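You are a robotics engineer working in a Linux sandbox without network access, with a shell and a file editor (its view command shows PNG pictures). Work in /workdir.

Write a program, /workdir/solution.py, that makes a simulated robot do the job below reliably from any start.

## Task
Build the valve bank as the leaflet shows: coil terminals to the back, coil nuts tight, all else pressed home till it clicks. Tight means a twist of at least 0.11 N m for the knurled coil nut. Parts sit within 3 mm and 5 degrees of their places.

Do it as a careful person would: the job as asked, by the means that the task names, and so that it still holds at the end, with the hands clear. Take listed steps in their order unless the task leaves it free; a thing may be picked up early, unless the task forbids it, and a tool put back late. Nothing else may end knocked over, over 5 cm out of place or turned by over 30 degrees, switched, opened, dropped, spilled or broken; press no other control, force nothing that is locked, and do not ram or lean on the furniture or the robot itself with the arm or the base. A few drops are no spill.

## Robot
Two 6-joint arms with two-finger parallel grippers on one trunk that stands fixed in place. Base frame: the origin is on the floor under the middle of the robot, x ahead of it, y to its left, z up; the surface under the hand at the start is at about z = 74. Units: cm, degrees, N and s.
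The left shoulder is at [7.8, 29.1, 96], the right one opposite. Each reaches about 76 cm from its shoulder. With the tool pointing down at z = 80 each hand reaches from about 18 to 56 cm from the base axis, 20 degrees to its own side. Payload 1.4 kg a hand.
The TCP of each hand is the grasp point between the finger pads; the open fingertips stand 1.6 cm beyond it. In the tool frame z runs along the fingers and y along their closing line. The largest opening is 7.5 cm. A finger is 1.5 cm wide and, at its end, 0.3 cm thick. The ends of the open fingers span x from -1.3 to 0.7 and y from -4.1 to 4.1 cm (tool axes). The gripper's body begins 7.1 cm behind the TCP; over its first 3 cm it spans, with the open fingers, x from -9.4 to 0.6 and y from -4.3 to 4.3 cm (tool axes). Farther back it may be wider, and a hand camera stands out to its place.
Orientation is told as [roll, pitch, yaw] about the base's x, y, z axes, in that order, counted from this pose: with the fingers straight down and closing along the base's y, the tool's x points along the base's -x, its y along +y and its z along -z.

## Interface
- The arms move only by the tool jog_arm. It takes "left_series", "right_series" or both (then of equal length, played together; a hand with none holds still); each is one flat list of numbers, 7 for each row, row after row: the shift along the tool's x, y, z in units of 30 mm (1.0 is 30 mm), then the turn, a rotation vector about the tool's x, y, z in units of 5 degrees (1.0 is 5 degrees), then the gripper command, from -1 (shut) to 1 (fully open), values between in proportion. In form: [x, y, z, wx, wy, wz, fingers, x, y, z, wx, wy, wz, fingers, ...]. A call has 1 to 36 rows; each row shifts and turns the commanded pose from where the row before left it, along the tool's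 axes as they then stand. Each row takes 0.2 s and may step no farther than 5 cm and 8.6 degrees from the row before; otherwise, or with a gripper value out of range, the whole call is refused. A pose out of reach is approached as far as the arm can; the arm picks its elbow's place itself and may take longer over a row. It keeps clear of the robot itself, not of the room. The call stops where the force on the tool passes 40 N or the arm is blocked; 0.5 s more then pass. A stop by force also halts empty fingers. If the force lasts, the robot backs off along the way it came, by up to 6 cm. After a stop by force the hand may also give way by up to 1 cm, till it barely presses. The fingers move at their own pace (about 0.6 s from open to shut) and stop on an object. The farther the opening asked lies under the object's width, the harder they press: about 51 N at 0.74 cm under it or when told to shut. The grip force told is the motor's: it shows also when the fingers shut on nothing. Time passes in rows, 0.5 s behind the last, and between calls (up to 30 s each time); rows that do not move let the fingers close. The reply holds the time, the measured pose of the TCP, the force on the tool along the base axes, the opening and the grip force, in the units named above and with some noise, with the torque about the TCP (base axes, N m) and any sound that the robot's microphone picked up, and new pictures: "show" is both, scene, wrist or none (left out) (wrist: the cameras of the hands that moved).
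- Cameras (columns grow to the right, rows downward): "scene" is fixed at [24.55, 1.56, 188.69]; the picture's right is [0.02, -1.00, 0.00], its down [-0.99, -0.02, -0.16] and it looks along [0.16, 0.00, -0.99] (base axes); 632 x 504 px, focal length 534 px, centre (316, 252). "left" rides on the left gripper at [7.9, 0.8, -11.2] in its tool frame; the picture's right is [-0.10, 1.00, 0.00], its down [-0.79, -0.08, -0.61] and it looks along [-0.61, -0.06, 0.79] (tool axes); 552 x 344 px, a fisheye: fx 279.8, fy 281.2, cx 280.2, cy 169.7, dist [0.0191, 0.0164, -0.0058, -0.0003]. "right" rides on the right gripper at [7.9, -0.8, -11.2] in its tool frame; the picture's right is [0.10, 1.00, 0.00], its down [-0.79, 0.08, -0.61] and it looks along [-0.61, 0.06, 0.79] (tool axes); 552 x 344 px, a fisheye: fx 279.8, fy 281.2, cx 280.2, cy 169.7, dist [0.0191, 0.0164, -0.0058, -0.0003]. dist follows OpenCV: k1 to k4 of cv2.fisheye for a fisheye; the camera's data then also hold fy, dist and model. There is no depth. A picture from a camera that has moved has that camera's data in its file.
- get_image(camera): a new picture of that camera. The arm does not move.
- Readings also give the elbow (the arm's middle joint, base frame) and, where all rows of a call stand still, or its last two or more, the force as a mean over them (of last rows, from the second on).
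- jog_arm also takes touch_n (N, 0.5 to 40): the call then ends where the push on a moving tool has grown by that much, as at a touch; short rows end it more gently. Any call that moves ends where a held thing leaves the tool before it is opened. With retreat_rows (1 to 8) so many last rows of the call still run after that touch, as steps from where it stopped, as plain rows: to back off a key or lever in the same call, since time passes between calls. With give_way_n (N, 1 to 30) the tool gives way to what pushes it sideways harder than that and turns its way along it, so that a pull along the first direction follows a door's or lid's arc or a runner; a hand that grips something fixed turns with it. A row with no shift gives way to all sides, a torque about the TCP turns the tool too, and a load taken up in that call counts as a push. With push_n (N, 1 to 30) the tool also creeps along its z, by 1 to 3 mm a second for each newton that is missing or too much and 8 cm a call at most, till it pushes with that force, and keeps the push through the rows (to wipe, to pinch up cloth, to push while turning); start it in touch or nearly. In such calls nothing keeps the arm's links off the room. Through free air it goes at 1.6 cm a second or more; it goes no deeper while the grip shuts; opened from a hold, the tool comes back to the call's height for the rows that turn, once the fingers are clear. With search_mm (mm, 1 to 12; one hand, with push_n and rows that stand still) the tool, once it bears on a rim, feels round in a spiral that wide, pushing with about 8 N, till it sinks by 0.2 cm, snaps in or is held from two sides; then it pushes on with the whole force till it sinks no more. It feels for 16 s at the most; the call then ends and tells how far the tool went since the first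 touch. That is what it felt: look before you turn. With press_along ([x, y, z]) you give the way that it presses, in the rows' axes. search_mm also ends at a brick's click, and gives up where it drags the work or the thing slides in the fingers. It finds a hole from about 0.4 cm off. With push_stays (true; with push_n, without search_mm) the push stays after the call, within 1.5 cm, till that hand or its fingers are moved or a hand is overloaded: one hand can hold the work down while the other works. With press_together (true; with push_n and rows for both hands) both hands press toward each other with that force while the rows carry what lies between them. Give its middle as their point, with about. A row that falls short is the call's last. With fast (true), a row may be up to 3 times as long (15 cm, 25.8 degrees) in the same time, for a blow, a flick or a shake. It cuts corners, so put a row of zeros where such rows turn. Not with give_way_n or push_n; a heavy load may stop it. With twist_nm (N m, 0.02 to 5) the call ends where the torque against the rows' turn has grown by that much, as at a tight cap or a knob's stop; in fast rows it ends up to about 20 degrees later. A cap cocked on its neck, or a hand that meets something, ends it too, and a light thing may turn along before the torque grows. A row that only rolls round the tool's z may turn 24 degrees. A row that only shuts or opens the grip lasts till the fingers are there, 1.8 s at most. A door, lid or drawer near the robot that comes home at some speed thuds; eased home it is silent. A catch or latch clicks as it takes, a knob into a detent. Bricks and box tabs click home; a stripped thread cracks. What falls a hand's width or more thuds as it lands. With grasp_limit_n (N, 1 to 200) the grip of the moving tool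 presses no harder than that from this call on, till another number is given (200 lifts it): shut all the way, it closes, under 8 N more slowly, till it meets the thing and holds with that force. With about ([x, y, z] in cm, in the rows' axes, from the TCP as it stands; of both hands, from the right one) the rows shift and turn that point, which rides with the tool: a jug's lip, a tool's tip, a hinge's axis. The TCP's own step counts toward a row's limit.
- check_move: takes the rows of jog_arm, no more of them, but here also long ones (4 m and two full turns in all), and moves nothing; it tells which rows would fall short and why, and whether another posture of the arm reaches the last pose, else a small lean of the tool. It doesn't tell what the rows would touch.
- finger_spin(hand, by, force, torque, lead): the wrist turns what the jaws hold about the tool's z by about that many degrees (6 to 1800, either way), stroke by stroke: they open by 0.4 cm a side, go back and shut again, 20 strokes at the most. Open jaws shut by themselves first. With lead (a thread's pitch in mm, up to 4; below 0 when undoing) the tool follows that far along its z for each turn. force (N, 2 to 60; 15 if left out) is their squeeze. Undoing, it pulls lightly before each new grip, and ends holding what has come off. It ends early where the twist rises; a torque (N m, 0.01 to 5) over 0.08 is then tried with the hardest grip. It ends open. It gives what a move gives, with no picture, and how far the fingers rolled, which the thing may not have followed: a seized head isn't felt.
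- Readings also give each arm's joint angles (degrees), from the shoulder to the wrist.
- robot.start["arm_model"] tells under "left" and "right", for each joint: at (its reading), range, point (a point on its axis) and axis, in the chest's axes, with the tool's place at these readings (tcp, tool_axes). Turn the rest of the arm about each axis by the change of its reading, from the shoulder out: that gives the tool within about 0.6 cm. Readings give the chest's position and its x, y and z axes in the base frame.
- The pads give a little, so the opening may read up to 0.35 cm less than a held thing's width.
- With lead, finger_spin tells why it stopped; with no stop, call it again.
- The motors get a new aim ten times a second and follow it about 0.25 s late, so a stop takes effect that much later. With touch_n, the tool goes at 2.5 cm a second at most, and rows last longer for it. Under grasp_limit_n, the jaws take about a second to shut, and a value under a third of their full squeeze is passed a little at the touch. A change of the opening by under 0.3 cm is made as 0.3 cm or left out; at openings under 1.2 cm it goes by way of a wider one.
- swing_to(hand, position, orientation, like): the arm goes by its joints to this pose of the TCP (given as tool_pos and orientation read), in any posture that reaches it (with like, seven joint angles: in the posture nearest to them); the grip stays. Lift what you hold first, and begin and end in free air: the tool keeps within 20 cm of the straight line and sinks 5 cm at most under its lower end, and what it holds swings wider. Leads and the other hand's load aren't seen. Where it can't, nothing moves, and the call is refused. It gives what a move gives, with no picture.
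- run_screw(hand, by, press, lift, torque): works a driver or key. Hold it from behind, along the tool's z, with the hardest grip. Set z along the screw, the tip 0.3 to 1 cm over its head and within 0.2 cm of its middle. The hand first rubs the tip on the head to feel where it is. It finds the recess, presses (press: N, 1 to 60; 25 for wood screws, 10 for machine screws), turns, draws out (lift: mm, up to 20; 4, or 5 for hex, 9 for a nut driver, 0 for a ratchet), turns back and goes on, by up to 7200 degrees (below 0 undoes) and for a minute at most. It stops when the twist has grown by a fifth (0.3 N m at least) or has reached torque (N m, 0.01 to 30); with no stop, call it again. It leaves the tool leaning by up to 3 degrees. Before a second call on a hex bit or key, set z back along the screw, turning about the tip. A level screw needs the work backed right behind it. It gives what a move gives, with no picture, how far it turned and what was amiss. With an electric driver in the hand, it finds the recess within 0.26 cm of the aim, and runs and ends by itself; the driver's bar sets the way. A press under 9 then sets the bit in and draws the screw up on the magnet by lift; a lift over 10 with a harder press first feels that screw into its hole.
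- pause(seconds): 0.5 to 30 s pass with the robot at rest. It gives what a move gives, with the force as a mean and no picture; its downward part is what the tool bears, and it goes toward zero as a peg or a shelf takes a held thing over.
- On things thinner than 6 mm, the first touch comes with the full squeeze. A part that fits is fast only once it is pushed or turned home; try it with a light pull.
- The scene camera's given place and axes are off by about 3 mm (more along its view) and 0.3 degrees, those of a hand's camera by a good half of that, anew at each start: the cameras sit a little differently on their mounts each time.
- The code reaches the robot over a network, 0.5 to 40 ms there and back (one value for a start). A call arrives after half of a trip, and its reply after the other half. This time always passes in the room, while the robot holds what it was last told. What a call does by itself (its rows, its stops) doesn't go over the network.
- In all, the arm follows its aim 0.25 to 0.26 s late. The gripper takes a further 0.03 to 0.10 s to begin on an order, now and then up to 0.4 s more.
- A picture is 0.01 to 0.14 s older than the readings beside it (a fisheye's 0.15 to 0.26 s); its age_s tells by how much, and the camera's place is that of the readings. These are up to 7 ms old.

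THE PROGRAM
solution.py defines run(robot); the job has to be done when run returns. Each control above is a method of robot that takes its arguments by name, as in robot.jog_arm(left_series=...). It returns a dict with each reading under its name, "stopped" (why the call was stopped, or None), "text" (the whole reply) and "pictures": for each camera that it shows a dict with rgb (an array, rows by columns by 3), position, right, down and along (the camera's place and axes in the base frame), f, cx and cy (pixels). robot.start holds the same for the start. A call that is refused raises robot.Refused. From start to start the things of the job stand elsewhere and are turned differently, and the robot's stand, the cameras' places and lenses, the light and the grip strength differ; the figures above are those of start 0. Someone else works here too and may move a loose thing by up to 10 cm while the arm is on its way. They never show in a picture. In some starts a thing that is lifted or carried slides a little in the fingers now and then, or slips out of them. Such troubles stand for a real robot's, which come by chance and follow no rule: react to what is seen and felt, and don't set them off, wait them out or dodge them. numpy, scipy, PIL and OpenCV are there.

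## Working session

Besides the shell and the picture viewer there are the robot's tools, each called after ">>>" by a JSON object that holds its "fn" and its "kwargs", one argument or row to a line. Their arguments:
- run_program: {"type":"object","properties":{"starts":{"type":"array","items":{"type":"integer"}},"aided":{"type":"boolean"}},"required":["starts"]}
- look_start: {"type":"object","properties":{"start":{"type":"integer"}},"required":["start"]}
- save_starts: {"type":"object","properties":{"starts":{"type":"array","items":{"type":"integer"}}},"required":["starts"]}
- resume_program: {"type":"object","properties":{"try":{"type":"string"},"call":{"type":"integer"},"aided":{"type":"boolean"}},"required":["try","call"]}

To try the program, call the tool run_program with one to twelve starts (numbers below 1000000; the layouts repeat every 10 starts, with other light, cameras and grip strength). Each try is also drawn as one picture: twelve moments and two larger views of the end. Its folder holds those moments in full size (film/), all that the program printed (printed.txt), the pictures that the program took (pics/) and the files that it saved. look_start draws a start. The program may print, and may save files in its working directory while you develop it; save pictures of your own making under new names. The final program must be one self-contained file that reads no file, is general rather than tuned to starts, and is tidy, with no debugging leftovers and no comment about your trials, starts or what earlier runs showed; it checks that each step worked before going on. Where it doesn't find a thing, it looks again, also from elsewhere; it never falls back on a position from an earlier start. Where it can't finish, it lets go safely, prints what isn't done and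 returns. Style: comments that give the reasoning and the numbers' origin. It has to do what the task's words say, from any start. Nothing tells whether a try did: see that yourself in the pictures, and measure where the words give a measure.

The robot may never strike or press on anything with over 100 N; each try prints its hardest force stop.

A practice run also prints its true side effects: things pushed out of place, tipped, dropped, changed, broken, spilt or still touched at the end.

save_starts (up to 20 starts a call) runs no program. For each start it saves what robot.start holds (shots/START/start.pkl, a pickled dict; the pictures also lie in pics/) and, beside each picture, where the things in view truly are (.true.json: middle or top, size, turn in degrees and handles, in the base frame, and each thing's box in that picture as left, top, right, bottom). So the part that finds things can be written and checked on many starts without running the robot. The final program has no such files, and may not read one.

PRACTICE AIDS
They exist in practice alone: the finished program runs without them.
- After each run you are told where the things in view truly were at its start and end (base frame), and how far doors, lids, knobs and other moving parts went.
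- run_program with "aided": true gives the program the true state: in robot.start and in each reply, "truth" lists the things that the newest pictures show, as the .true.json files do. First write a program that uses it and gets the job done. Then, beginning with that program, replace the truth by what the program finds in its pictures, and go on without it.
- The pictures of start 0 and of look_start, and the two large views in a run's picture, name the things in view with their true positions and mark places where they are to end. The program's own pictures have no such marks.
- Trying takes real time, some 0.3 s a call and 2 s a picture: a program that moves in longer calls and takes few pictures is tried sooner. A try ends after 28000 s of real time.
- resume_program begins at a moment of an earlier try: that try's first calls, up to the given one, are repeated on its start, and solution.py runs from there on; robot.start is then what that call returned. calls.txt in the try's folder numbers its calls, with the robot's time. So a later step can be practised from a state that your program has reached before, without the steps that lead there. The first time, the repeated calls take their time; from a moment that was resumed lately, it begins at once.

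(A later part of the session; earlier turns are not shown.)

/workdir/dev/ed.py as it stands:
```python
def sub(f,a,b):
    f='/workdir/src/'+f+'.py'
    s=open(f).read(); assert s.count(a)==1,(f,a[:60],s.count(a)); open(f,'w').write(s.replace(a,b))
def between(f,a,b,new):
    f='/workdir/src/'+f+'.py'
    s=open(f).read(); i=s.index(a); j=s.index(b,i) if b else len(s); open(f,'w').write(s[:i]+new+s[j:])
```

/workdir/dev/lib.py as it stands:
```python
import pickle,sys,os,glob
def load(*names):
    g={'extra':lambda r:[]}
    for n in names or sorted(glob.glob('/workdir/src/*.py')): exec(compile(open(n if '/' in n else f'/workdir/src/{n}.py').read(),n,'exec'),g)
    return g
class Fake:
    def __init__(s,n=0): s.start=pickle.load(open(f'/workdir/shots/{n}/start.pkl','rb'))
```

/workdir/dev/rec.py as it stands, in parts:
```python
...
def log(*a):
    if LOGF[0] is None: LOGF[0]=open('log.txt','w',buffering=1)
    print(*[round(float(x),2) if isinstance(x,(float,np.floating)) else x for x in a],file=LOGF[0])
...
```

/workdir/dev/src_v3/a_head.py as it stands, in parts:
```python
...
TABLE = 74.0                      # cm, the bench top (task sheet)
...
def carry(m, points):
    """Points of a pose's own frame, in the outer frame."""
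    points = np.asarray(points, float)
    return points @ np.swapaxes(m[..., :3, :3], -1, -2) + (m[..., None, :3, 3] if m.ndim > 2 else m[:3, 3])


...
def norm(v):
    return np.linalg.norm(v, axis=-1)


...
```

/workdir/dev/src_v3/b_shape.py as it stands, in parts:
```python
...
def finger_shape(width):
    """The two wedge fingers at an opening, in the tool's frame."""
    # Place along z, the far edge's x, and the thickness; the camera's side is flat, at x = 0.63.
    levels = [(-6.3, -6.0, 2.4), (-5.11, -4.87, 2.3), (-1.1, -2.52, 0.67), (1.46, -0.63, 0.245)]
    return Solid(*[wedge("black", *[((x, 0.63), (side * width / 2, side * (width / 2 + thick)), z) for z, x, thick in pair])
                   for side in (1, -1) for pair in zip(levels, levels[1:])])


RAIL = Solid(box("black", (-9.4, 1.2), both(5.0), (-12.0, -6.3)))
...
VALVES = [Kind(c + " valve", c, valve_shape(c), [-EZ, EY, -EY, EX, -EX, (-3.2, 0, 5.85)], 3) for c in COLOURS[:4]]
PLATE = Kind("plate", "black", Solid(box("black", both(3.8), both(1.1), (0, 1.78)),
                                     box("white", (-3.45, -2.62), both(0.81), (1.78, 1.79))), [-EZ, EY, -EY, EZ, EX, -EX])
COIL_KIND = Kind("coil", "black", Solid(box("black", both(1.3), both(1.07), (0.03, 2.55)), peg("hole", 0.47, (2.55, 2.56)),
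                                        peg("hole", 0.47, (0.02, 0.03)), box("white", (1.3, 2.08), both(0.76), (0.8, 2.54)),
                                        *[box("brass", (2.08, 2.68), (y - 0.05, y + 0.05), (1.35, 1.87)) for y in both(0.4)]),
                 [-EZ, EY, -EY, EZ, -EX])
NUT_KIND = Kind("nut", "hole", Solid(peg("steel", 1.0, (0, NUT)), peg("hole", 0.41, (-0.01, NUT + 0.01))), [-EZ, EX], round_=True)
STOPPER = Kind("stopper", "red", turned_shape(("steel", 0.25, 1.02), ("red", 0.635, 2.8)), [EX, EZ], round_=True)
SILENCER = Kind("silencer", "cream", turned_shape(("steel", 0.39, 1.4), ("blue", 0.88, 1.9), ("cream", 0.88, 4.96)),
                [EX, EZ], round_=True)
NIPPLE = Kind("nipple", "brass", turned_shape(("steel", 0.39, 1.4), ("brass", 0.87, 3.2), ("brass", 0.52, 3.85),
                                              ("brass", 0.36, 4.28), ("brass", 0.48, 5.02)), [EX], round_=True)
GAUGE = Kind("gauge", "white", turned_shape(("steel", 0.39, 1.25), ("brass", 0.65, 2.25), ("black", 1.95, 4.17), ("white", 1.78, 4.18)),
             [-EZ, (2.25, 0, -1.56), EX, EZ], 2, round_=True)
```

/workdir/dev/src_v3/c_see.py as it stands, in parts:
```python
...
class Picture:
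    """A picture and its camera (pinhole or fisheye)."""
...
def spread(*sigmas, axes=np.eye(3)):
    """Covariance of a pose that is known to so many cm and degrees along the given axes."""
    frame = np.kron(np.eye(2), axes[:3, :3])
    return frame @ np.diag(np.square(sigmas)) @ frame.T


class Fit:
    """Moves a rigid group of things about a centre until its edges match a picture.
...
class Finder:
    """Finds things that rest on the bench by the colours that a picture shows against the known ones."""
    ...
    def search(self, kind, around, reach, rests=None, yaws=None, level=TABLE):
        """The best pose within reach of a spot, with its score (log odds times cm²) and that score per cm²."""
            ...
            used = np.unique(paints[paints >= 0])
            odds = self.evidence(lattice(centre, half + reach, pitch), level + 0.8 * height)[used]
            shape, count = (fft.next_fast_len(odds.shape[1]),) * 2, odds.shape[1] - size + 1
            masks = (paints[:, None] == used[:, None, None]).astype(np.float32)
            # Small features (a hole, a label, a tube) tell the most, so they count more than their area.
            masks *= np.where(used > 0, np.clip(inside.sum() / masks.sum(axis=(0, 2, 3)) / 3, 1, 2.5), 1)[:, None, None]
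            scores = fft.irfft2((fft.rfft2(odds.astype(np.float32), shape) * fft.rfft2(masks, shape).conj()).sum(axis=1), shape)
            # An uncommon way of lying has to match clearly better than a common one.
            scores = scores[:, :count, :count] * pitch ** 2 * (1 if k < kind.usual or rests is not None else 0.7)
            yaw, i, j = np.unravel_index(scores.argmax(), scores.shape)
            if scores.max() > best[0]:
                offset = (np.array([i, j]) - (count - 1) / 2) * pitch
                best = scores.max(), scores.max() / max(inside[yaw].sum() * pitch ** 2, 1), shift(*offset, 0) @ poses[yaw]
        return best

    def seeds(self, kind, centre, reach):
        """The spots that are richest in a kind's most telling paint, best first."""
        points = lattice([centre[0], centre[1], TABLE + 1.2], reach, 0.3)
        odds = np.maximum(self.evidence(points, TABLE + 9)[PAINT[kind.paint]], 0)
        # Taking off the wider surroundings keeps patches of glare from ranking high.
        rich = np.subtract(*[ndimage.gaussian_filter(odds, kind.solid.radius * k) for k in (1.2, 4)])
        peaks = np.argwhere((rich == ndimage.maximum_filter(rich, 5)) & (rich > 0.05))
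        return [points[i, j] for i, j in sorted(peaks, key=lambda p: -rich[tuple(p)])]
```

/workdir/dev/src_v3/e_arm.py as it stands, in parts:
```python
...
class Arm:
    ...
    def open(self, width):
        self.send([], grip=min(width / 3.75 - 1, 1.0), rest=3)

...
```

```bash
cd /workdir && cat > /tmp/e.py <<'E'
from ed import *
# --- which way up
sub('c_see','''    def seeds(self, kind''','''    def identify(self, kind, around, reach, level):
        """The pose of a part near a spot, or None. Colours tell where it is, but its outline which way up it lies."""
        found = [self.search(kind, around, reach, [k], level=level) for k in range(len(kind.rests))]
        best, top = (-1.0, None), max(score for score, _, _ in found)
        for score, match, place in sorted(found, key=lambda f: -f[0]):
            if match > 0.2 and score > 0.5 * top:
                slack = spread(0.3, 0.3, 0.4, 1, 1, 8)
                fit = Fit(self.picture, [(kind.solid, place)], self.known, carry(place, kind.solid.middle), slack, 7, 2.5)
                merit = fit.share * fit.count / (fit.count + 20) + 0.4 * score / top
                log('      rest',np.argmax(-kind.downs@place[2,:3]),score,match,fit.share,fit.count) #DEBUG
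                best = (merit, place) if merit > best[0] else best
        return best[1]

    def seeds(self, kind''')
sub('c_see',"(1 if k < kind.usual or rests is not None else 0.7)","(1 if k < kind.usual else 0.7)")
E
PYTHONPATH=dev python3 /tmp/e.py; cd dev; cat > i1.py <<'E'
from lib import *
import re,time
G=load(); OUT=[]; G['log']=lambda *a:OUT.append(a); globals().update(G)
np.set_printoptions(precision=2,suppress=True,linewidth=200)
K={k.name:k for k in VALVES+[PLATE,NIPPLE,GAUGE,COIL_KIND,NUT_KIND,STOPPER,SILENCER]}
for run in sys.argv[1:]:
  for d in sorted(glob.glob('/workdir/runs/'+run+'*')):
    R=pickle.load(open(d+'/rec.pkl','rb')); L=open(d+'/log.txt').read().split('\n')
    for l in L:
        m=re.match(r'   pick (.*) [LR] \[(.*?)\]',l)
        if m: kind,mid=K[m[1]],np.array(m[2].split(),float)
        if l.startswith('    look'): k=int(l.split()[1])
        if l.startswith('      find') and R[k]['tag'].startswith('pick') and (not os.environ.get('K') or kind.name in os.environ['K']):
            r=R[k]; P=Picture({**r['pic'],'rgb':cv2.imdecode(np.frombuffer(r['pic']['rgb'],np.uint8),1)},r['pose'])
            F=Finder(P,[(finger_shape(r['width']),r['tool']),(RAIL,r['tool'])],lambda p:(np.abs(p[...,0]-54)<36)&(np.abs(p[...,1]+10)<55))
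            OUT.clear(); t0=time.time(); place=F.identify(kind,mid,2.0,TABLE if mid[2]<77.5 else 77.6)
            T=r['truth']; T=T['things'] if isinstance(T,dict) else T
            tr=[(x['centre'][2],x['tilt']) for x in T or [] if norm(np.array(x['centre'])[:2]-mid[:2])<2]
            print(d[-10:],k,kind.name,'old',l.split()[-1],'new',None if place is None else np.argmax(-kind.downs@place[2,:3]),tr,' | '.join(f"{o[1]} s{o[2]:.0f} f{o[4]:.2f}/{o[5]}" for o in OUT),round(time.time()-t0,1))
E
python3 i1.py 022_start7 020_start7 | cut -c1-200
```

```text
022_start7 7 plate old 0 new 0 [(74.9, 0)] 0 s56 f0.96/239 | 3 s35 f0.59/184 | 1 s33 f0.28/136 | 2 s33 f0.28/136 0.4
022_start7 11 coil old 0 new 0 [(75.3, 0)] 0 s50 f0.95/165 | 3 s30 f0.87/135 0.3
022_start7 18 blue valve old 0 new 0 [(77.0, 0)] 0 s52 f0.90/471 0.5
022_start7 24 green valve old 1 new 1 [(75.1, 90)] 1 s141 f0.86/508 | 2 s111 f0.63/478 1.4
022_start7 28 green valve old 1 new 1 [(75.1, 90)] 1 s135 f0.88/512 | 2 s107 f0.64/483 1.2
022_start7 32 green valve old 0 new 0 [(77.0, 0)] 0 s50 f0.70/473 | 1 s36 f0.18/418 | 2 s33 f0.24/398 0.9
022_start7 38 yellow valve old 1 new 1 [(75.1, 90)] 1 s51 f0.56/560 | 2 s45 f0.40/335 1.3
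022_start7 42 yellow valve old 0 new 0 [(77.0, 0)] 0 s52 f0.73/457 0.7
022_start7 48 orange valve old 1 new 1 [(75.1, 90)] 1 s105 f0.81/405 | 2 s100 f0.78/405 1.4
022_start7 51 orange valve old 1 new 1 [(75.1, 90)] 1 s123 f0.78/406 | 2 s123 f0.65/407 1.5
022_start7 54 orange valve old 1 new 1 [(75.1, 90)] 1 s134 f0.80/413 | 2 s134 f0.78/412 1.5
022_start7 57 orange valve old 1 new 1 [(75.1, 90)] 1 s115 f0.83/396 | 2 s111 f0.78/397 1.3
022_start7 60 orange valve old 1 new 1 [(75.1, 90)] 1 s132 f0.97/389 | 2 s129 f0.92/388 1.4
022_start7 64 orange valve old 1 new 1 [(75.1, 90)] 1 s94 f0.76/280 | 2 s78 f0.70/268 0.3
022_start7 68 orange valve old 0 new 0 [(77.0, 0)] 0 s41 f0.76/460 0.6
022_start7 74 plate old 0 new 0 [(74.9, 0)] 0 s26 f0.99/241 0.2
022_start7 81 coil old 0 new 0 [(75.3, 0)] 0 s44 f0.88/172 | 3 s27 f0.82/147 0.3
022_start7 87 coil old 0 new 0 [(75.3, 0)] 0 s72 f0.54/162 | 3 s47 f0.61/125 | 1 s37 f0.72/110 | 2 s36 f0.70/109 0.8
022_start7 105 coil old 0 new 0 [(75.3, 0)] 0 s88 f0.83/179 | 3 s55 f0.82/145 0.6
022_start7 112 coil old 0 new 0 [(75.3, 0)] 0 s51 f0.83/170 | 3 s32 f0.80/138 | 2 s26 f0.44/136 0.4
022_start7 116 coil old 0 new 0 [(75.3, 0)] 0 s47 f0.87/169 | 3 s29 f0.76/155 0.3
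022_start7 124 coil old 0 new 0 [(75.3, 0)] 0 s55 f0.93/173 | 3 s34 f0.94/138 0.3
022_start7 128 coil old 0 new 0 [(75.3, 0)] 0 s46 f0.86/169 | 3 s27 f0.86/145 0.3
022_start7 132 coil old 0 new 2 [(75.1, 90)] 0 s38 f0.39/150 | 2 s27 f0.94/134 | 3 s25 f0.34/138 | 1 s25 f0.28/136 0.3
022_start7 135 coil old 0 new 2 [(75.1, 90)] 0 s37 f0.42/154 | 2 s27 f0.93/136 | 3 s25 f0.33/136 | 1 s25 f0.35/137 0.3
022_start7 142 coil old 0 new 1 [(75.1, 90)] 0 s40 f0.41/209 | 3 s32 f0.39/169 | 2 s31 f0.62/108 | 1 s29 f0.85/113 0.6
022_start7 150 coil old 0 new 2 [(75.1, 90)] 0 s38 f0.37/149 | 2 s28 f0.86/136 | 1 s26 f0.76/136 | 3 s25 f0.33/140 0.3
022_start7 153 nut old 0 new 0 [(74.6, 0)] 0 s12 f0.64/88 | 1 s7 f0.40/88 0.1
022_start7 173 nut old 0 new 0 [(74.6, 0)] 0 s14 f0.58/86 | 1 s7 f0.41/85 0.1
022_start7 193 nut old 0 new 0 [(74.6, 0)] 0 s14 f0.66/80 0.0
022_start7 213 stopper old 0 new 0 [(74.6, 90)] 0 s9 f0.42/73 0.0
022_start7 217 stopper old 0 new 0 [(74.7, 90)] 0 s14 f0.80/44 0.0
022_start7 223 stopper old 0 new 0 [(74.6, 90)] 0 s10 f0.59/59 0.0
022_start7 230 silencer old 0 new 0 [] 0 s6 f0.58/153 0.1
022_start7 243 silencer old 0 new 0 [] 0 s21 f0.63/149 0.0
022_start7 247 silencer old 0 new None []  0.0
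022_start7 259 silencer old 0 new 0 [] 0 s23 f0.48/128 0.0
022_start7 265 gauge old 0 new 0 [(76.1, 0)] 0 s63 f0.67/185 | 1 s36 f0.16/161 0.1
022_start7 269 gauge old 3 new 3 [(76.1, 180)] 3 s30 f0.81/145 | 1 s19 f0.19/213 | 2 s16 f0.12/154 0.1
022_start7 273 gauge old 2 new 2 [(76.0, 90)] 2 s44 f0.23/169 | 1 s43 f0.24/203 0.3
022_start7 280 nipple old 0 new 0 [] 0 s19 f0.66/108 0.0
020_start7 4 plate old 0 new 0 [(74.9, 0)] 0 s57 f0.97/260 | 3 s36 f0.85/184 | 1 s34 f0.38/144 | 2 s34 f0.38/144 | 4 s31 f0.09/229 | 5 s31 f0.09/229 0.5
020_start7 8 coil old 0 new 0 [(75.3, 0)] 0 s49 f0.96/162 | 3 s30 f0.92/132 0.3
020_start7 12 stopper old 0 new 0 [(74.6, 90)] 0 s12 f0.74/53 0.0
020_start7 17 blue valve old 0 new 0 [(77.0, 0)] 0 s55 f0.89/451 0.5
020_start7 28 green valve old 1 new 1 [(75.1, 90)] 1 s101 f0.69/289 | 2 s77 f0.68/263 0.3
020_start7 32 green valve old 0 new 0 [(77.0, 0)] 0 s64 f0.89/463 0.6
020_start7 35 green valve old 0 new 0 [(77.0, 0)] 0 s56 f0.88/464 0.6
020_start7 42 yellow valve old 1 new 1 [(75.1, 90)] 1 s73 f0.83/500 | 2 s53 f0.41/328 1.5
020_start7 46 yellow valve old 0 new 0 [(77.0, 0)] 0 s51 f0.77/454 0.6
020_start7 53 orange valve old 2 new 1 [(75.1, 90)] 2 s192 f0.91/410 | 1 s192 f0.91/413 1.5
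020_start7 56 orange valve old 1 new 1 [(75.1, 90)] 1 s128 f0.98/364 | 2 s124 f0.91/366 1.2
020_start7 59 orange valve old 1 new 1 [(75.1, 90)] 1 s132 f0.93/380 | 2 s130 f0.87/380 1.3
020_start7 62 orange valve old 1 new 1 [(75.1, 90)] 1 s132 f0.94/377 | 2 s129 f0.87/378 1.2
020_start7 65 orange valve old 1 new 1 [(75.1, 90)] 1 s122 f0.95/387 | 2 s118 f0.91/385 1.2
020_start7 69 orange valve old 1 new 1 [(75.1, 90)] 1 s69 f0.79/259 | 2 s55 f0.75/248 0.3
020_start7 73 orange valve old 0 new 0 [(77.0, 0)] 0 s52 f0.81/381 0.4
020_start7 79 plate old 0 new 0 [(74.9, 0)] 0 s63 f0.82/239 | 3 s36 f0.75/175 0.2
020_start7 85 coil old 0 new 0 [(75.3, 0)] 0 s46 f0.80/163 | 3 s28 f0.73/149 0.3
020_start7 93 coil old 0 new 0 [(75.3, 0)] 0 s62 f0.68/175 | 3 s41 f0.71/139 0.6
020_start7 99 coil old 0 new 0 [(75.3, 0)] 0 s67 f0.90/183 | 3 s43 f0.91/149 0.6
020_start7 104 coil old 0 new 0 [(75.3, 0)] 0 s83 f0.86/185 | 3 s51 f0.83/145 0.6
020_start7 109 coil old 0 new 0 [(75.3, 0)] 0 s84 f0.85/179 | 3 s52 f0.82/146 0.6
020_start7 113 coil old 0 new 0 [(75.3, 0)] 0 s68 f0.90/185 | 3 s43 f0.94/149 0.6
020_start7 118 coil old 0 new 0 [(75.3, 0)] 0 s80 f0.85/185 | 3 s50 f0.83/145 0.6
020_start7 123 coil old 0 new 0 [(75.3, 0)] 0 s82 f0.85/179 | 3 s51 f0.83/143 0.6
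020_start7 128 coil old 0 new 0 [(75.3, 0)] 0 s42 f0.79/172 | 3 s26 f0.66/159 | 1 s23 f0.32/138 0.3
020_start7 131 coil old 0 new 1 [(75.1, 90)] 0 s37 f0.34/226 | 1 s31 f0.87/157 | 3 s28 f0.20/216 | 2 s26 f0.29/153 0.3
020_start7 133 coil old 0 new 0 [(75.3, 0)] 0 s39 f0.70/222 | 3 s25 f0.55/217 0.2
020_start7 136 coil old 0 new 0 [(75.3, 0)] 0 s36 f0.62/239 | 3 s19 f0.40/217 0.3
020_start7 140 coil old 0 new 0 [(75.3, 0)] 0 s36 f0.79/160 | 3 s19 f0.84/138 0.2
020_start7 143 coil old 0 new 0 [(75.3, 0)] 0 s36 f0.74/154 | 3 s21 f0.79/122 0.2
020_start7 149 nut old 0 new 0 [(74.6, 0)] 0 s10 f0.61/86 | 1 s7 f0.43/88 0.1
020_start7 169 nut old 0 new 0 [(74.6, 0)] 0 s13 f0.78/77 | 1 s12 f0.39/86 0.1
020_start7 189 nut old 0 new 0 [(74.6, 0)] 0 s13 f0.61/77 0.0
020_start7 210 stopper old 0 new 0 [(74.7, 90)] 0 s9 f0.82/59 0.0
020_start7 217 stopper old 0 new 0 [(74.6, 90)] 0 s10 f0.49/72 0.0
020_start7 220 stopper old 0 new 0 [(74.6, 90)] 0 s10 f0.43/74 0.0
020_start7 224 stopper old 0 new 0 [(74.7, 90)] 0 s8 f0.64/58 0.0
020_start7 243 silencer old 0 new 0 [] 0 s2 f0.46/153 0.0
020_start7 248 silencer old 0 new 0 [] 0 s25 f0.51/130 0.0
020_start7 299 silencer old 0 new 0 [] 0 s23 f0.73/91 0.1
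020_start7 309 gauge old 0 new 0 [(76.1, 0)] 0 s61 f0.68/182 | 1 s34 f0.15/160 0.1
020_start7 328 gauge old 0 new 0 [(76.1, 0)] 0 s55 f0.83/188 | 1 s28 f0.26/150 0.1
020_start7 335 nipple old 0 new 0 [] 0 s18 f0.57/107 0.0
020_start7 350 nipple old 0 new 0 [] 0 s17 f0.67/144 0.0
020_start7 354 nipple old 0 new 0 [] 0 s16 f0.71/139 0.0
020_start7 358 nipple old 0 new 0 [] 0 s26 f0.76/128 0.0
020_start7 375 nipple old 0 new 0 [] 0 s26 f0.75/134 0.0
020_start7 397 nipple old 0 new 0 [] 0 s26 f0.74/133 0.0
020_start7 414 nipple old 0 new 0 [] 0 s26 f0.76/134 0.0
```

```bash
cd /workdir; wc -l src/*.py; cat src/a_head.py src/b_shape.py
```

```text
    75 src/a_head.py
   183 src/b_shape.py
   271 src/c_see.py
   381 src/e_arm.py
   109 src/f_room.py
   244 src/g_plan.py
   465 src/h_hand.py
   309 src/i_job.py
  2037 total
"""Builds the valve bank of the leaflet with two soft arms and their hand cameras."""
import contextlib
import functools
import itertools

import cv2
import numpy as np
from scipy import fft, ndimage
from scipy.spatial import ConvexHull
from scipy.spatial.transform import Rotation

TABLE = 74.0                      # cm, the bench top (task sheet)
EX, EY, EZ = np.eye(3)


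# ---------------------------------------------------------------- poses
# A pose is a 4 x 4 matrix in cm; angles are in degrees. Most helpers take stacks of them.

def turn(vector):
    vector = np.asarray(vector, float)
    flat = Rotation.from_rotvec(np.radians(vector.reshape(-1, 3))).as_matrix()
    return flat.reshape(vector.shape[:-1] + (3, 3))


def turn_of(matrix):
    return np.degrees(Rotation.from_matrix(matrix[..., :3, :3]).as_rotvec())


def pose(rotation=np.eye(3), place=(0, 0, 0)):
    rotation, place = np.asarray(rotation, float), np.asarray(place, float)
    out = np.zeros(np.broadcast_shapes(rotation.shape[:-2], place.shape[:-1]) + (4, 4))
    out[..., :3, :3], out[..., :3, 3], out[..., 3, 3] = rotation, place, 1
    return out


def shift(*xyz):
    return pose(place=xyz[0] if len(xyz) == 1 else xyz)


def spin(axis, angle):
    return pose(turn(np.multiply.outer(angle, axis)))


def inverse(m):
    back = np.swapaxes(m[..., :3, :3], -1, -2)
    return pose(back, -(back @ m[..., :3, 3:])[..., 0])


def carry(m, points):
    """Points of a pose's own frame, in the outer frame."""
    points = np.asarray(points, float)
    return points @ np.swapaxes(m[..., :3, :3], -1, -2) + (m[..., None, :3, 3] if m.ndim > 2 else m[:3, 3])


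def gap(a, b):
    """Shift and turn, in the outer axes, that lead from pose a to pose b."""
    return np.r_[b[:3, 3] - a[:3, 3], turn_of(b[:3, :3] @ a[:3, :3].T)]


def moved(m, step):
    """The pose after such a shift and turn."""
    return pose(turn(step[3:]) @ m[:3, :3], m[:3, 3] + step[:3])


def unit(v):
    return v / np.maximum(np.linalg.norm(v, axis=-1, keepdims=True), 1e-9)


def norm(v):
    return np.linalg.norm(v, axis=-1)


class Snag(Exception):
    """A step did not work out; the caller looks again and tries anew."""



# ---------------------------------------------------------------- shapes
# Typical RGB of each material beside the bench's, and how much its log brightness varies with light and gloss.
PAINTS = {"bench": (149, 165, 177, 0.2), "black": (52, 53, 54, 0.42), "hole": (28, 28, 28, 0.65),
          "grey": (92, 93, 94, 0.3), "white": (220, 219, 215, 0.25), "cream": (188, 185, 176, 0.33),
          "steel": (150, 151, 152, 0.48), "brass": (132, 111, 58, 0.42), "blue": (60, 95, 162, 0.28),
          "green": (68, 148, 93, 0.28), "yellow": (228, 186, 66, 0.24), "orange": (220, 122, 76, 0.26),
          "red": (160, 55, 52, 0.28), "paper": (172, 171, 168, 0.15)}
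PAINT = {name: k for k, name in enumerate(PAINTS)}
COLOUR = np.log(np.array([p[:3] for p in PAINTS.values()], np.float32) + 25)
SIDES = [(0, 1, 2), (4, 6, 5), (0, 4, 1), (2, 3, 6), (0, 2, 4), (1, 5, 3)]
RIMS = np.array([(a, a | bit) for a in range(8) for bit in (1, 2, 4) if not a & bit])


def wedge(paint, *levels):
    """A six-sided block between two rectangles, each given as (x range, y range, z)."""
    return paint, np.array([(x, y, z) for xs, ys, z in levels for y in sorted(ys) for x in sorted(xs)], float)


def box(paint, xs, ys, zs):
    return wedge(paint, (xs, ys, zs[0]), (xs, ys, zs[1]))


def peg(paint, radius, zs, x=0.0, y=0.0):
    return paint, np.array([x, y, radius, *zs], float)


def both(half):
    return -half, half


class Solid:
    """A rigid shape of blocks and upright cylinders."""

    def __init__(self, *pieces):
        blocks, pegs = [[p for p in pieces if p[1].ndim == n] for n in (2, 1)]
        self.paints = np.array([PAINT[p[0]] for p in blocks + pegs])
        self.corners = np.array([p[1] for p in blocks]).reshape(-1, 8, 3)
        self.pegs = np.array([p[1] for p in pegs]).reshape(-1, 5)
        a, b, c = np.moveaxis(self.corners[:, SIDES], 2, 0)
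        self.normals = unit(np.cross(c - a, b - a)).reshape(-1, 3)
        self.offsets = (self.normals * a.reshape(-1, 3)).sum(axis=1)
        self.points = np.vstack([self.outline(np.array([99.0, 0, 0]), 0.25)[0], self.corners.reshape(-1, 3)])
        self.middle = (self.points.min(axis=0) + self.points.max(axis=0)) / 2
        self.radius = norm(self.points - self.middle).max() + 0.05

    def cast(self, eyes, rays):
        """Distance to each ray's first hit (inf for none), the paint there and a number for the face."""
        eyes, rays = np.atleast_2d(eyes), np.where(np.abs(rays) < 1e-7, 1e-7, rays)
        rate = (rays @ self.normals.T).reshape(len(rays), -1, 6) + 1e-12
        reach = (self.offsets - eyes @ self.normals.T).reshape(len(eyes), -1, 6) / rate
        entry = np.where(rate < 0, reach, -np.inf)
        near, face, far = entry.max(axis=2), entry.argmax(axis=2), np.where(rate > 0, reach, np.inf).min(axis=2)
        off, flat = eyes[:, None, :2] - self.pegs[:, :2], (rays[:, :2] ** 2).sum(axis=1)[:, None]
        along = off[..., 0] * rays[:, :1] + off[..., 1] * rays[:, 1:2]
        square = along ** 2 - flat * ((off ** 2).sum(axis=2) - self.pegs[:, 2] ** 2)
        root = np.sqrt(np.maximum(square, 0))
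        low, high = [(self.pegs[:, k] - eyes[:, 2:]) / rays[:, 2:] for k in (3, 4)]
        mantle, lid = np.where(square > 0, (-along - root) / flat, np.inf), np.minimum(low, high)
        near, face = np.hstack([near, np.maximum(mantle, lid)]), np.hstack([face, mantle > lid])
        far = np.hstack([far, np.minimum((root - along) / flat, np.maximum(low, high))])
        near[(near > far) | (near < 0)] = np.inf
        piece, ray = near.argmin(axis=1), np.arange(len(rays))
        return near[ray, piece], self.paints[piece], face[ray, piece]

    def outline(self, eye, step):
        """Points and directions along all edges, and along the cylinders' contours as seen from the eye."""
        ends, points, ways = [self.corners[:, RIMS].reshape(-1, 2, 3)], [], []
        for x, y, radius, low, high in self.pegs:
            angle = np.linspace(0, 2 * np.pi, max(8, int(2 * np.pi * radius / step)), endpoint=False) + 0.1
            ring = np.column_stack([np.cos(angle), np.sin(angle), 0 * angle])
            for z in (low, high) if high - low > 0.05 else (high,):
                points.append(ring * radius + [x, y, z])
                ways.append(np.cross(EZ, ring))
            spread = np.arccos(radius / max(np.hypot(eye[0] - x, eye[1] - y), radius))
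            angles = np.arctan2(eye[1] - y, eye[0] - x) + np.array([spread, -spread])
            ends.append([[(x + radius * np.cos(a), y + radius * np.sin(a), z) for z in (low, high)] for a in angles])
        ends = np.vstack(ends)
        span = ends[:, 1] - ends[:, 0]
        counts = np.where(norm(span) < 0.12, 0, np.maximum(norm(span) // step, 1)).astype(int)
        line = np.repeat(np.arange(len(ends)), counts)
        share = (np.arange(len(line)) - (np.cumsum(counts) - counts)[line] + 0.5) / counts[line]
        return np.vstack(points + [ends[line, 0] + span[line] * share[:, None]]), np.vstack(ways + [unit(span[line])])


def trace(things, eye, rays):
    """As Solid.cast, for a list of (solid, pose) and rays from one eye; the bench lies behind it all."""
    best, paints, faces = np.full(len(rays), np.inf), np.zeros(len(rays), int), np.full(len(rays), -1)
    for solid, place in things:
        to = carry(place, solid.middle) - eye
        close = np.flatnonzero(to @ to - (rays @ to) ** 2 < solid.radius ** 2)
        for some in np.array_split(close, len(close) // 4000 + 1) if len(close) else []:
            far, paint, face = solid.cast(carry(inverse(place), eye), rays[some] @ place[:3, :3])
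            wins = far < best[some]
            best[some[wins]], paints[some[wins]], faces[some[wins]] = far[wins], paint[wins], face[wins]
    return best, paints, faces


# All sizes were measured by fitting these shapes to close-up pictures. Each frame is that of the finished
# bank: x to the back, y to the left, z up from the thing's underside.
DECK, PIN = 3.6, 0.8                                         # the manifold's top and its pins
END_PORTS = [(2.41, -14.78), (-2.35, -14.78), (2.04, 14.98), (-2.72, 14.98)]      # right and left, back and front
BODY, TUBE, TIP, FRONT_PORT = 2.8, 2.4, 6.0, -2.7            # a valve's top, its tube's place and tip, its port
COIL, NUT = 2.6, 1.2                                         # heights
COLOURS = ["blue", "green", "yellow", "orange", "black"]     # the stations from the left, as the leaflet shows
STATIONS = [9.6, 4.8, 0.0, -4.8, -9.6]


def manifold_shape():
    pieces = [box("white", both(4.54), both(12.32), (0.6, DECK)), box("black", both(5.01), both(19.93), (0.1, 0.6))]
    for side in (1, -1):
        pieces.append(box("grey", both(4.73), (side * 12.32, side * 17.54), (0.6, DECK + 0.02)))
        pieces += [peg("steel", 0.5, (0.6, 0.75), x, side * 18.8) for x in both(3.8)]
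    for port in END_PORTS:
        pieces += [peg("brass", 0.82, (DECK, DECK + 0.03), *port), peg("hole", 0.5, (DECK, DECK + 0.035), *port)]
    for paint, y in zip(COLOURS, STATIONS):
        pieces += [peg("black", 0.34, (DECK, DECK + 0.01), x - 0.05, y) for x in (-1, 0, 1)]
        pieces += [peg("steel", 0.4, (DECK, DECK + PIN), -2.34, y), peg("steel", 0.25, (DECK, DECK + 0.66), 2.05, y),
                   box(paint, (-4.55, -3.95), (y - 1.4, y + 1.4), (DECK - 2.21, DECK + 0.01))]
    return Solid(*pieces)


def valve_shape(paint):
    ports = [peg(ring, radius, (BODY, BODY + rise), x) for x in (FRONT_PORT, -0.8)
             for ring, radius, rise in (("white", 0.67, 0.01), ("hole", 0.39, 0.02))]
    return Solid(box("black", both(3.8), both(1.1), (0, 0.9)), box(paint, both(3.8), both(1.1), (0.9, BODY)),
                 box(paint, (0.47, 1.0), both(1.08), (BODY, 3.1)), peg("steel", 0.39, (BODY, 5.3), TUBE),
                 peg("steel", 0.36, (5.3, TIP), TUBE), *ports)


def turned_shape(*steps):
    """A stack of cylinders, each given as paint, radius and the height of its top."""
    return Solid(*[peg(paint, radius, (low, high)) for (paint, radius, high), low in zip(steps, [0] + [s[2] for s in steps])])


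def finger_shape(width):
    """The two wedge fingers at an opening, in the tool's frame."""
    # Place along z, the far edge's x, and the thickness; the camera's side is flat, at x = 0.63.
    levels = [(-6.3, -6.0, 2.4), (-5.11, -4.87, 2.3), (-1.1, -2.52, 0.67), (1.46, -0.63, 0.245)]
    return Solid(*[wedge("black", *[((x, 0.63), (side * width / 2, side * (width / 2 + thick)), z) for z, x, thick in pair])
                   for side in (1, -1) for pair in zip(levels, levels[1:])])


RAIL = Solid(box("black", (-9.4, 1.2), both(5.0), (-12.0, -6.3)))


class Kind:
    """A kind of thing: its shape, its most telling paint, and its poses at rest with its middle over the origin.

    downs are the ways, in its own frame, that may point down; the first few (usual) are the common ones.
    """

    def __init__(self, name, paint, solid, downs=(-EZ,), usual=1, round_=False):
        self.name, self.paint, self.solid, self.usual, self.round = name, paint, solid, usual, round_
        self.downs, self.rests, self.bulk = unit(np.array(downs, float)), [], ConvexHull(solid.points).volume
        for down in self.downs:
            axis = np.cross(EZ, down) if abs(down[2]) < 0.999 else EX
            rest = spin(unit(axis), np.degrees(np.arccos(-down[2])))
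            middle, low = carry(rest, solid.middle), carry(rest, solid.points)[:, 2].min()
            self.rests.append(shift(-middle[0], -middle[1], -low) @ rest)


PLATFORM = Kind("platform", "black", Solid(box("black", (-9.0, 16.3), both(44.0), (TABLE, 85.5))))     # the robot's own
MANIFOLD = Kind("manifold", "white", manifold_shape())
RACK = Kind("rack", "white", Solid(box("white", both(4.35), both(7.5), (0, 2.0)),
                                   *[peg("grey", 0.4, (2.0, 2.01), x, y) for x in both(2.68) for y in (-5.25, 0, 5.25)]))
LEAFLET = Kind("leaflet", "paper", Solid(wedge("paper", ((0, 0.4), both(20.8), 0), ((15.0, 15.4), both(20.8), 26.2))))
VALVES = [Kind(c + " valve", c, valve_shape(c), [-EZ, EY, -EY, EX, -EX, (-3.2, 0, 5.85)], 3) for c in COLOURS[:4]]
PLATE = Kind("plate", "black", Solid(box("black", both(3.8), both(1.1), (0, 1.78)),
                                     box("white", (-3.45, -2.62), both(0.81), (1.78, 1.79))), [-EZ, EY, -EY, EZ, EX, -EX])
COIL_KIND = Kind("coil", "black", Solid(box("black", both(1.3), both(1.07), (0.03, 2.55)), peg("hole", 0.47, (2.55, 2.56)),
                                        peg("hole", 0.47, (0.02, 0.03)), box("white", (1.3, 2.08), both(0.76), (0.8, 2.54)),
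                                        *[box("brass", (2.08, 2.68), (y - 0.05, y + 0.05), (1.35, 1.87)) for y in both(0.4)]),
                 [-EZ, EY, -EY, EZ, -EX])
NUT_KIND = Kind("nut", "hole", Solid(peg("steel", 1.0, (0, NUT)), peg("hole", 0.41, (-0.01, NUT + 0.01))), [-EZ, EX], round_=True)
STOPPER = Kind("stopper", "red", turned_shape(("steel", 0.25, 1.02), ("red", 0.635, 2.8)), [EX, EZ], round_=True)
SILENCER = Kind("silencer", "cream", turned_shape(("steel", 0.39, 1.4), ("blue", 0.88, 1.9), ("cream", 0.88, 4.96)),
                [EX, EZ], round_=True)
NIPPLE = Kind("nipple", "brass", turned_shape(("steel", 0.39, 1.4), ("brass", 0.87, 3.2), ("brass", 0.52, 3.85),
                                              ("brass", 0.36, 4.28), ("brass", 0.48, 5.02)), [EX], round_=True)
GAUGE = Kind("gauge", "white", turned_shape(("steel", 0.39, 1.25), ("brass", 0.65, 2.25), ("black", 1.95, 4.17), ("white", 1.78, 4.18)),
             [-EZ, (2.25, 0, -1.56), EX, EZ], 2, round_=True)
```

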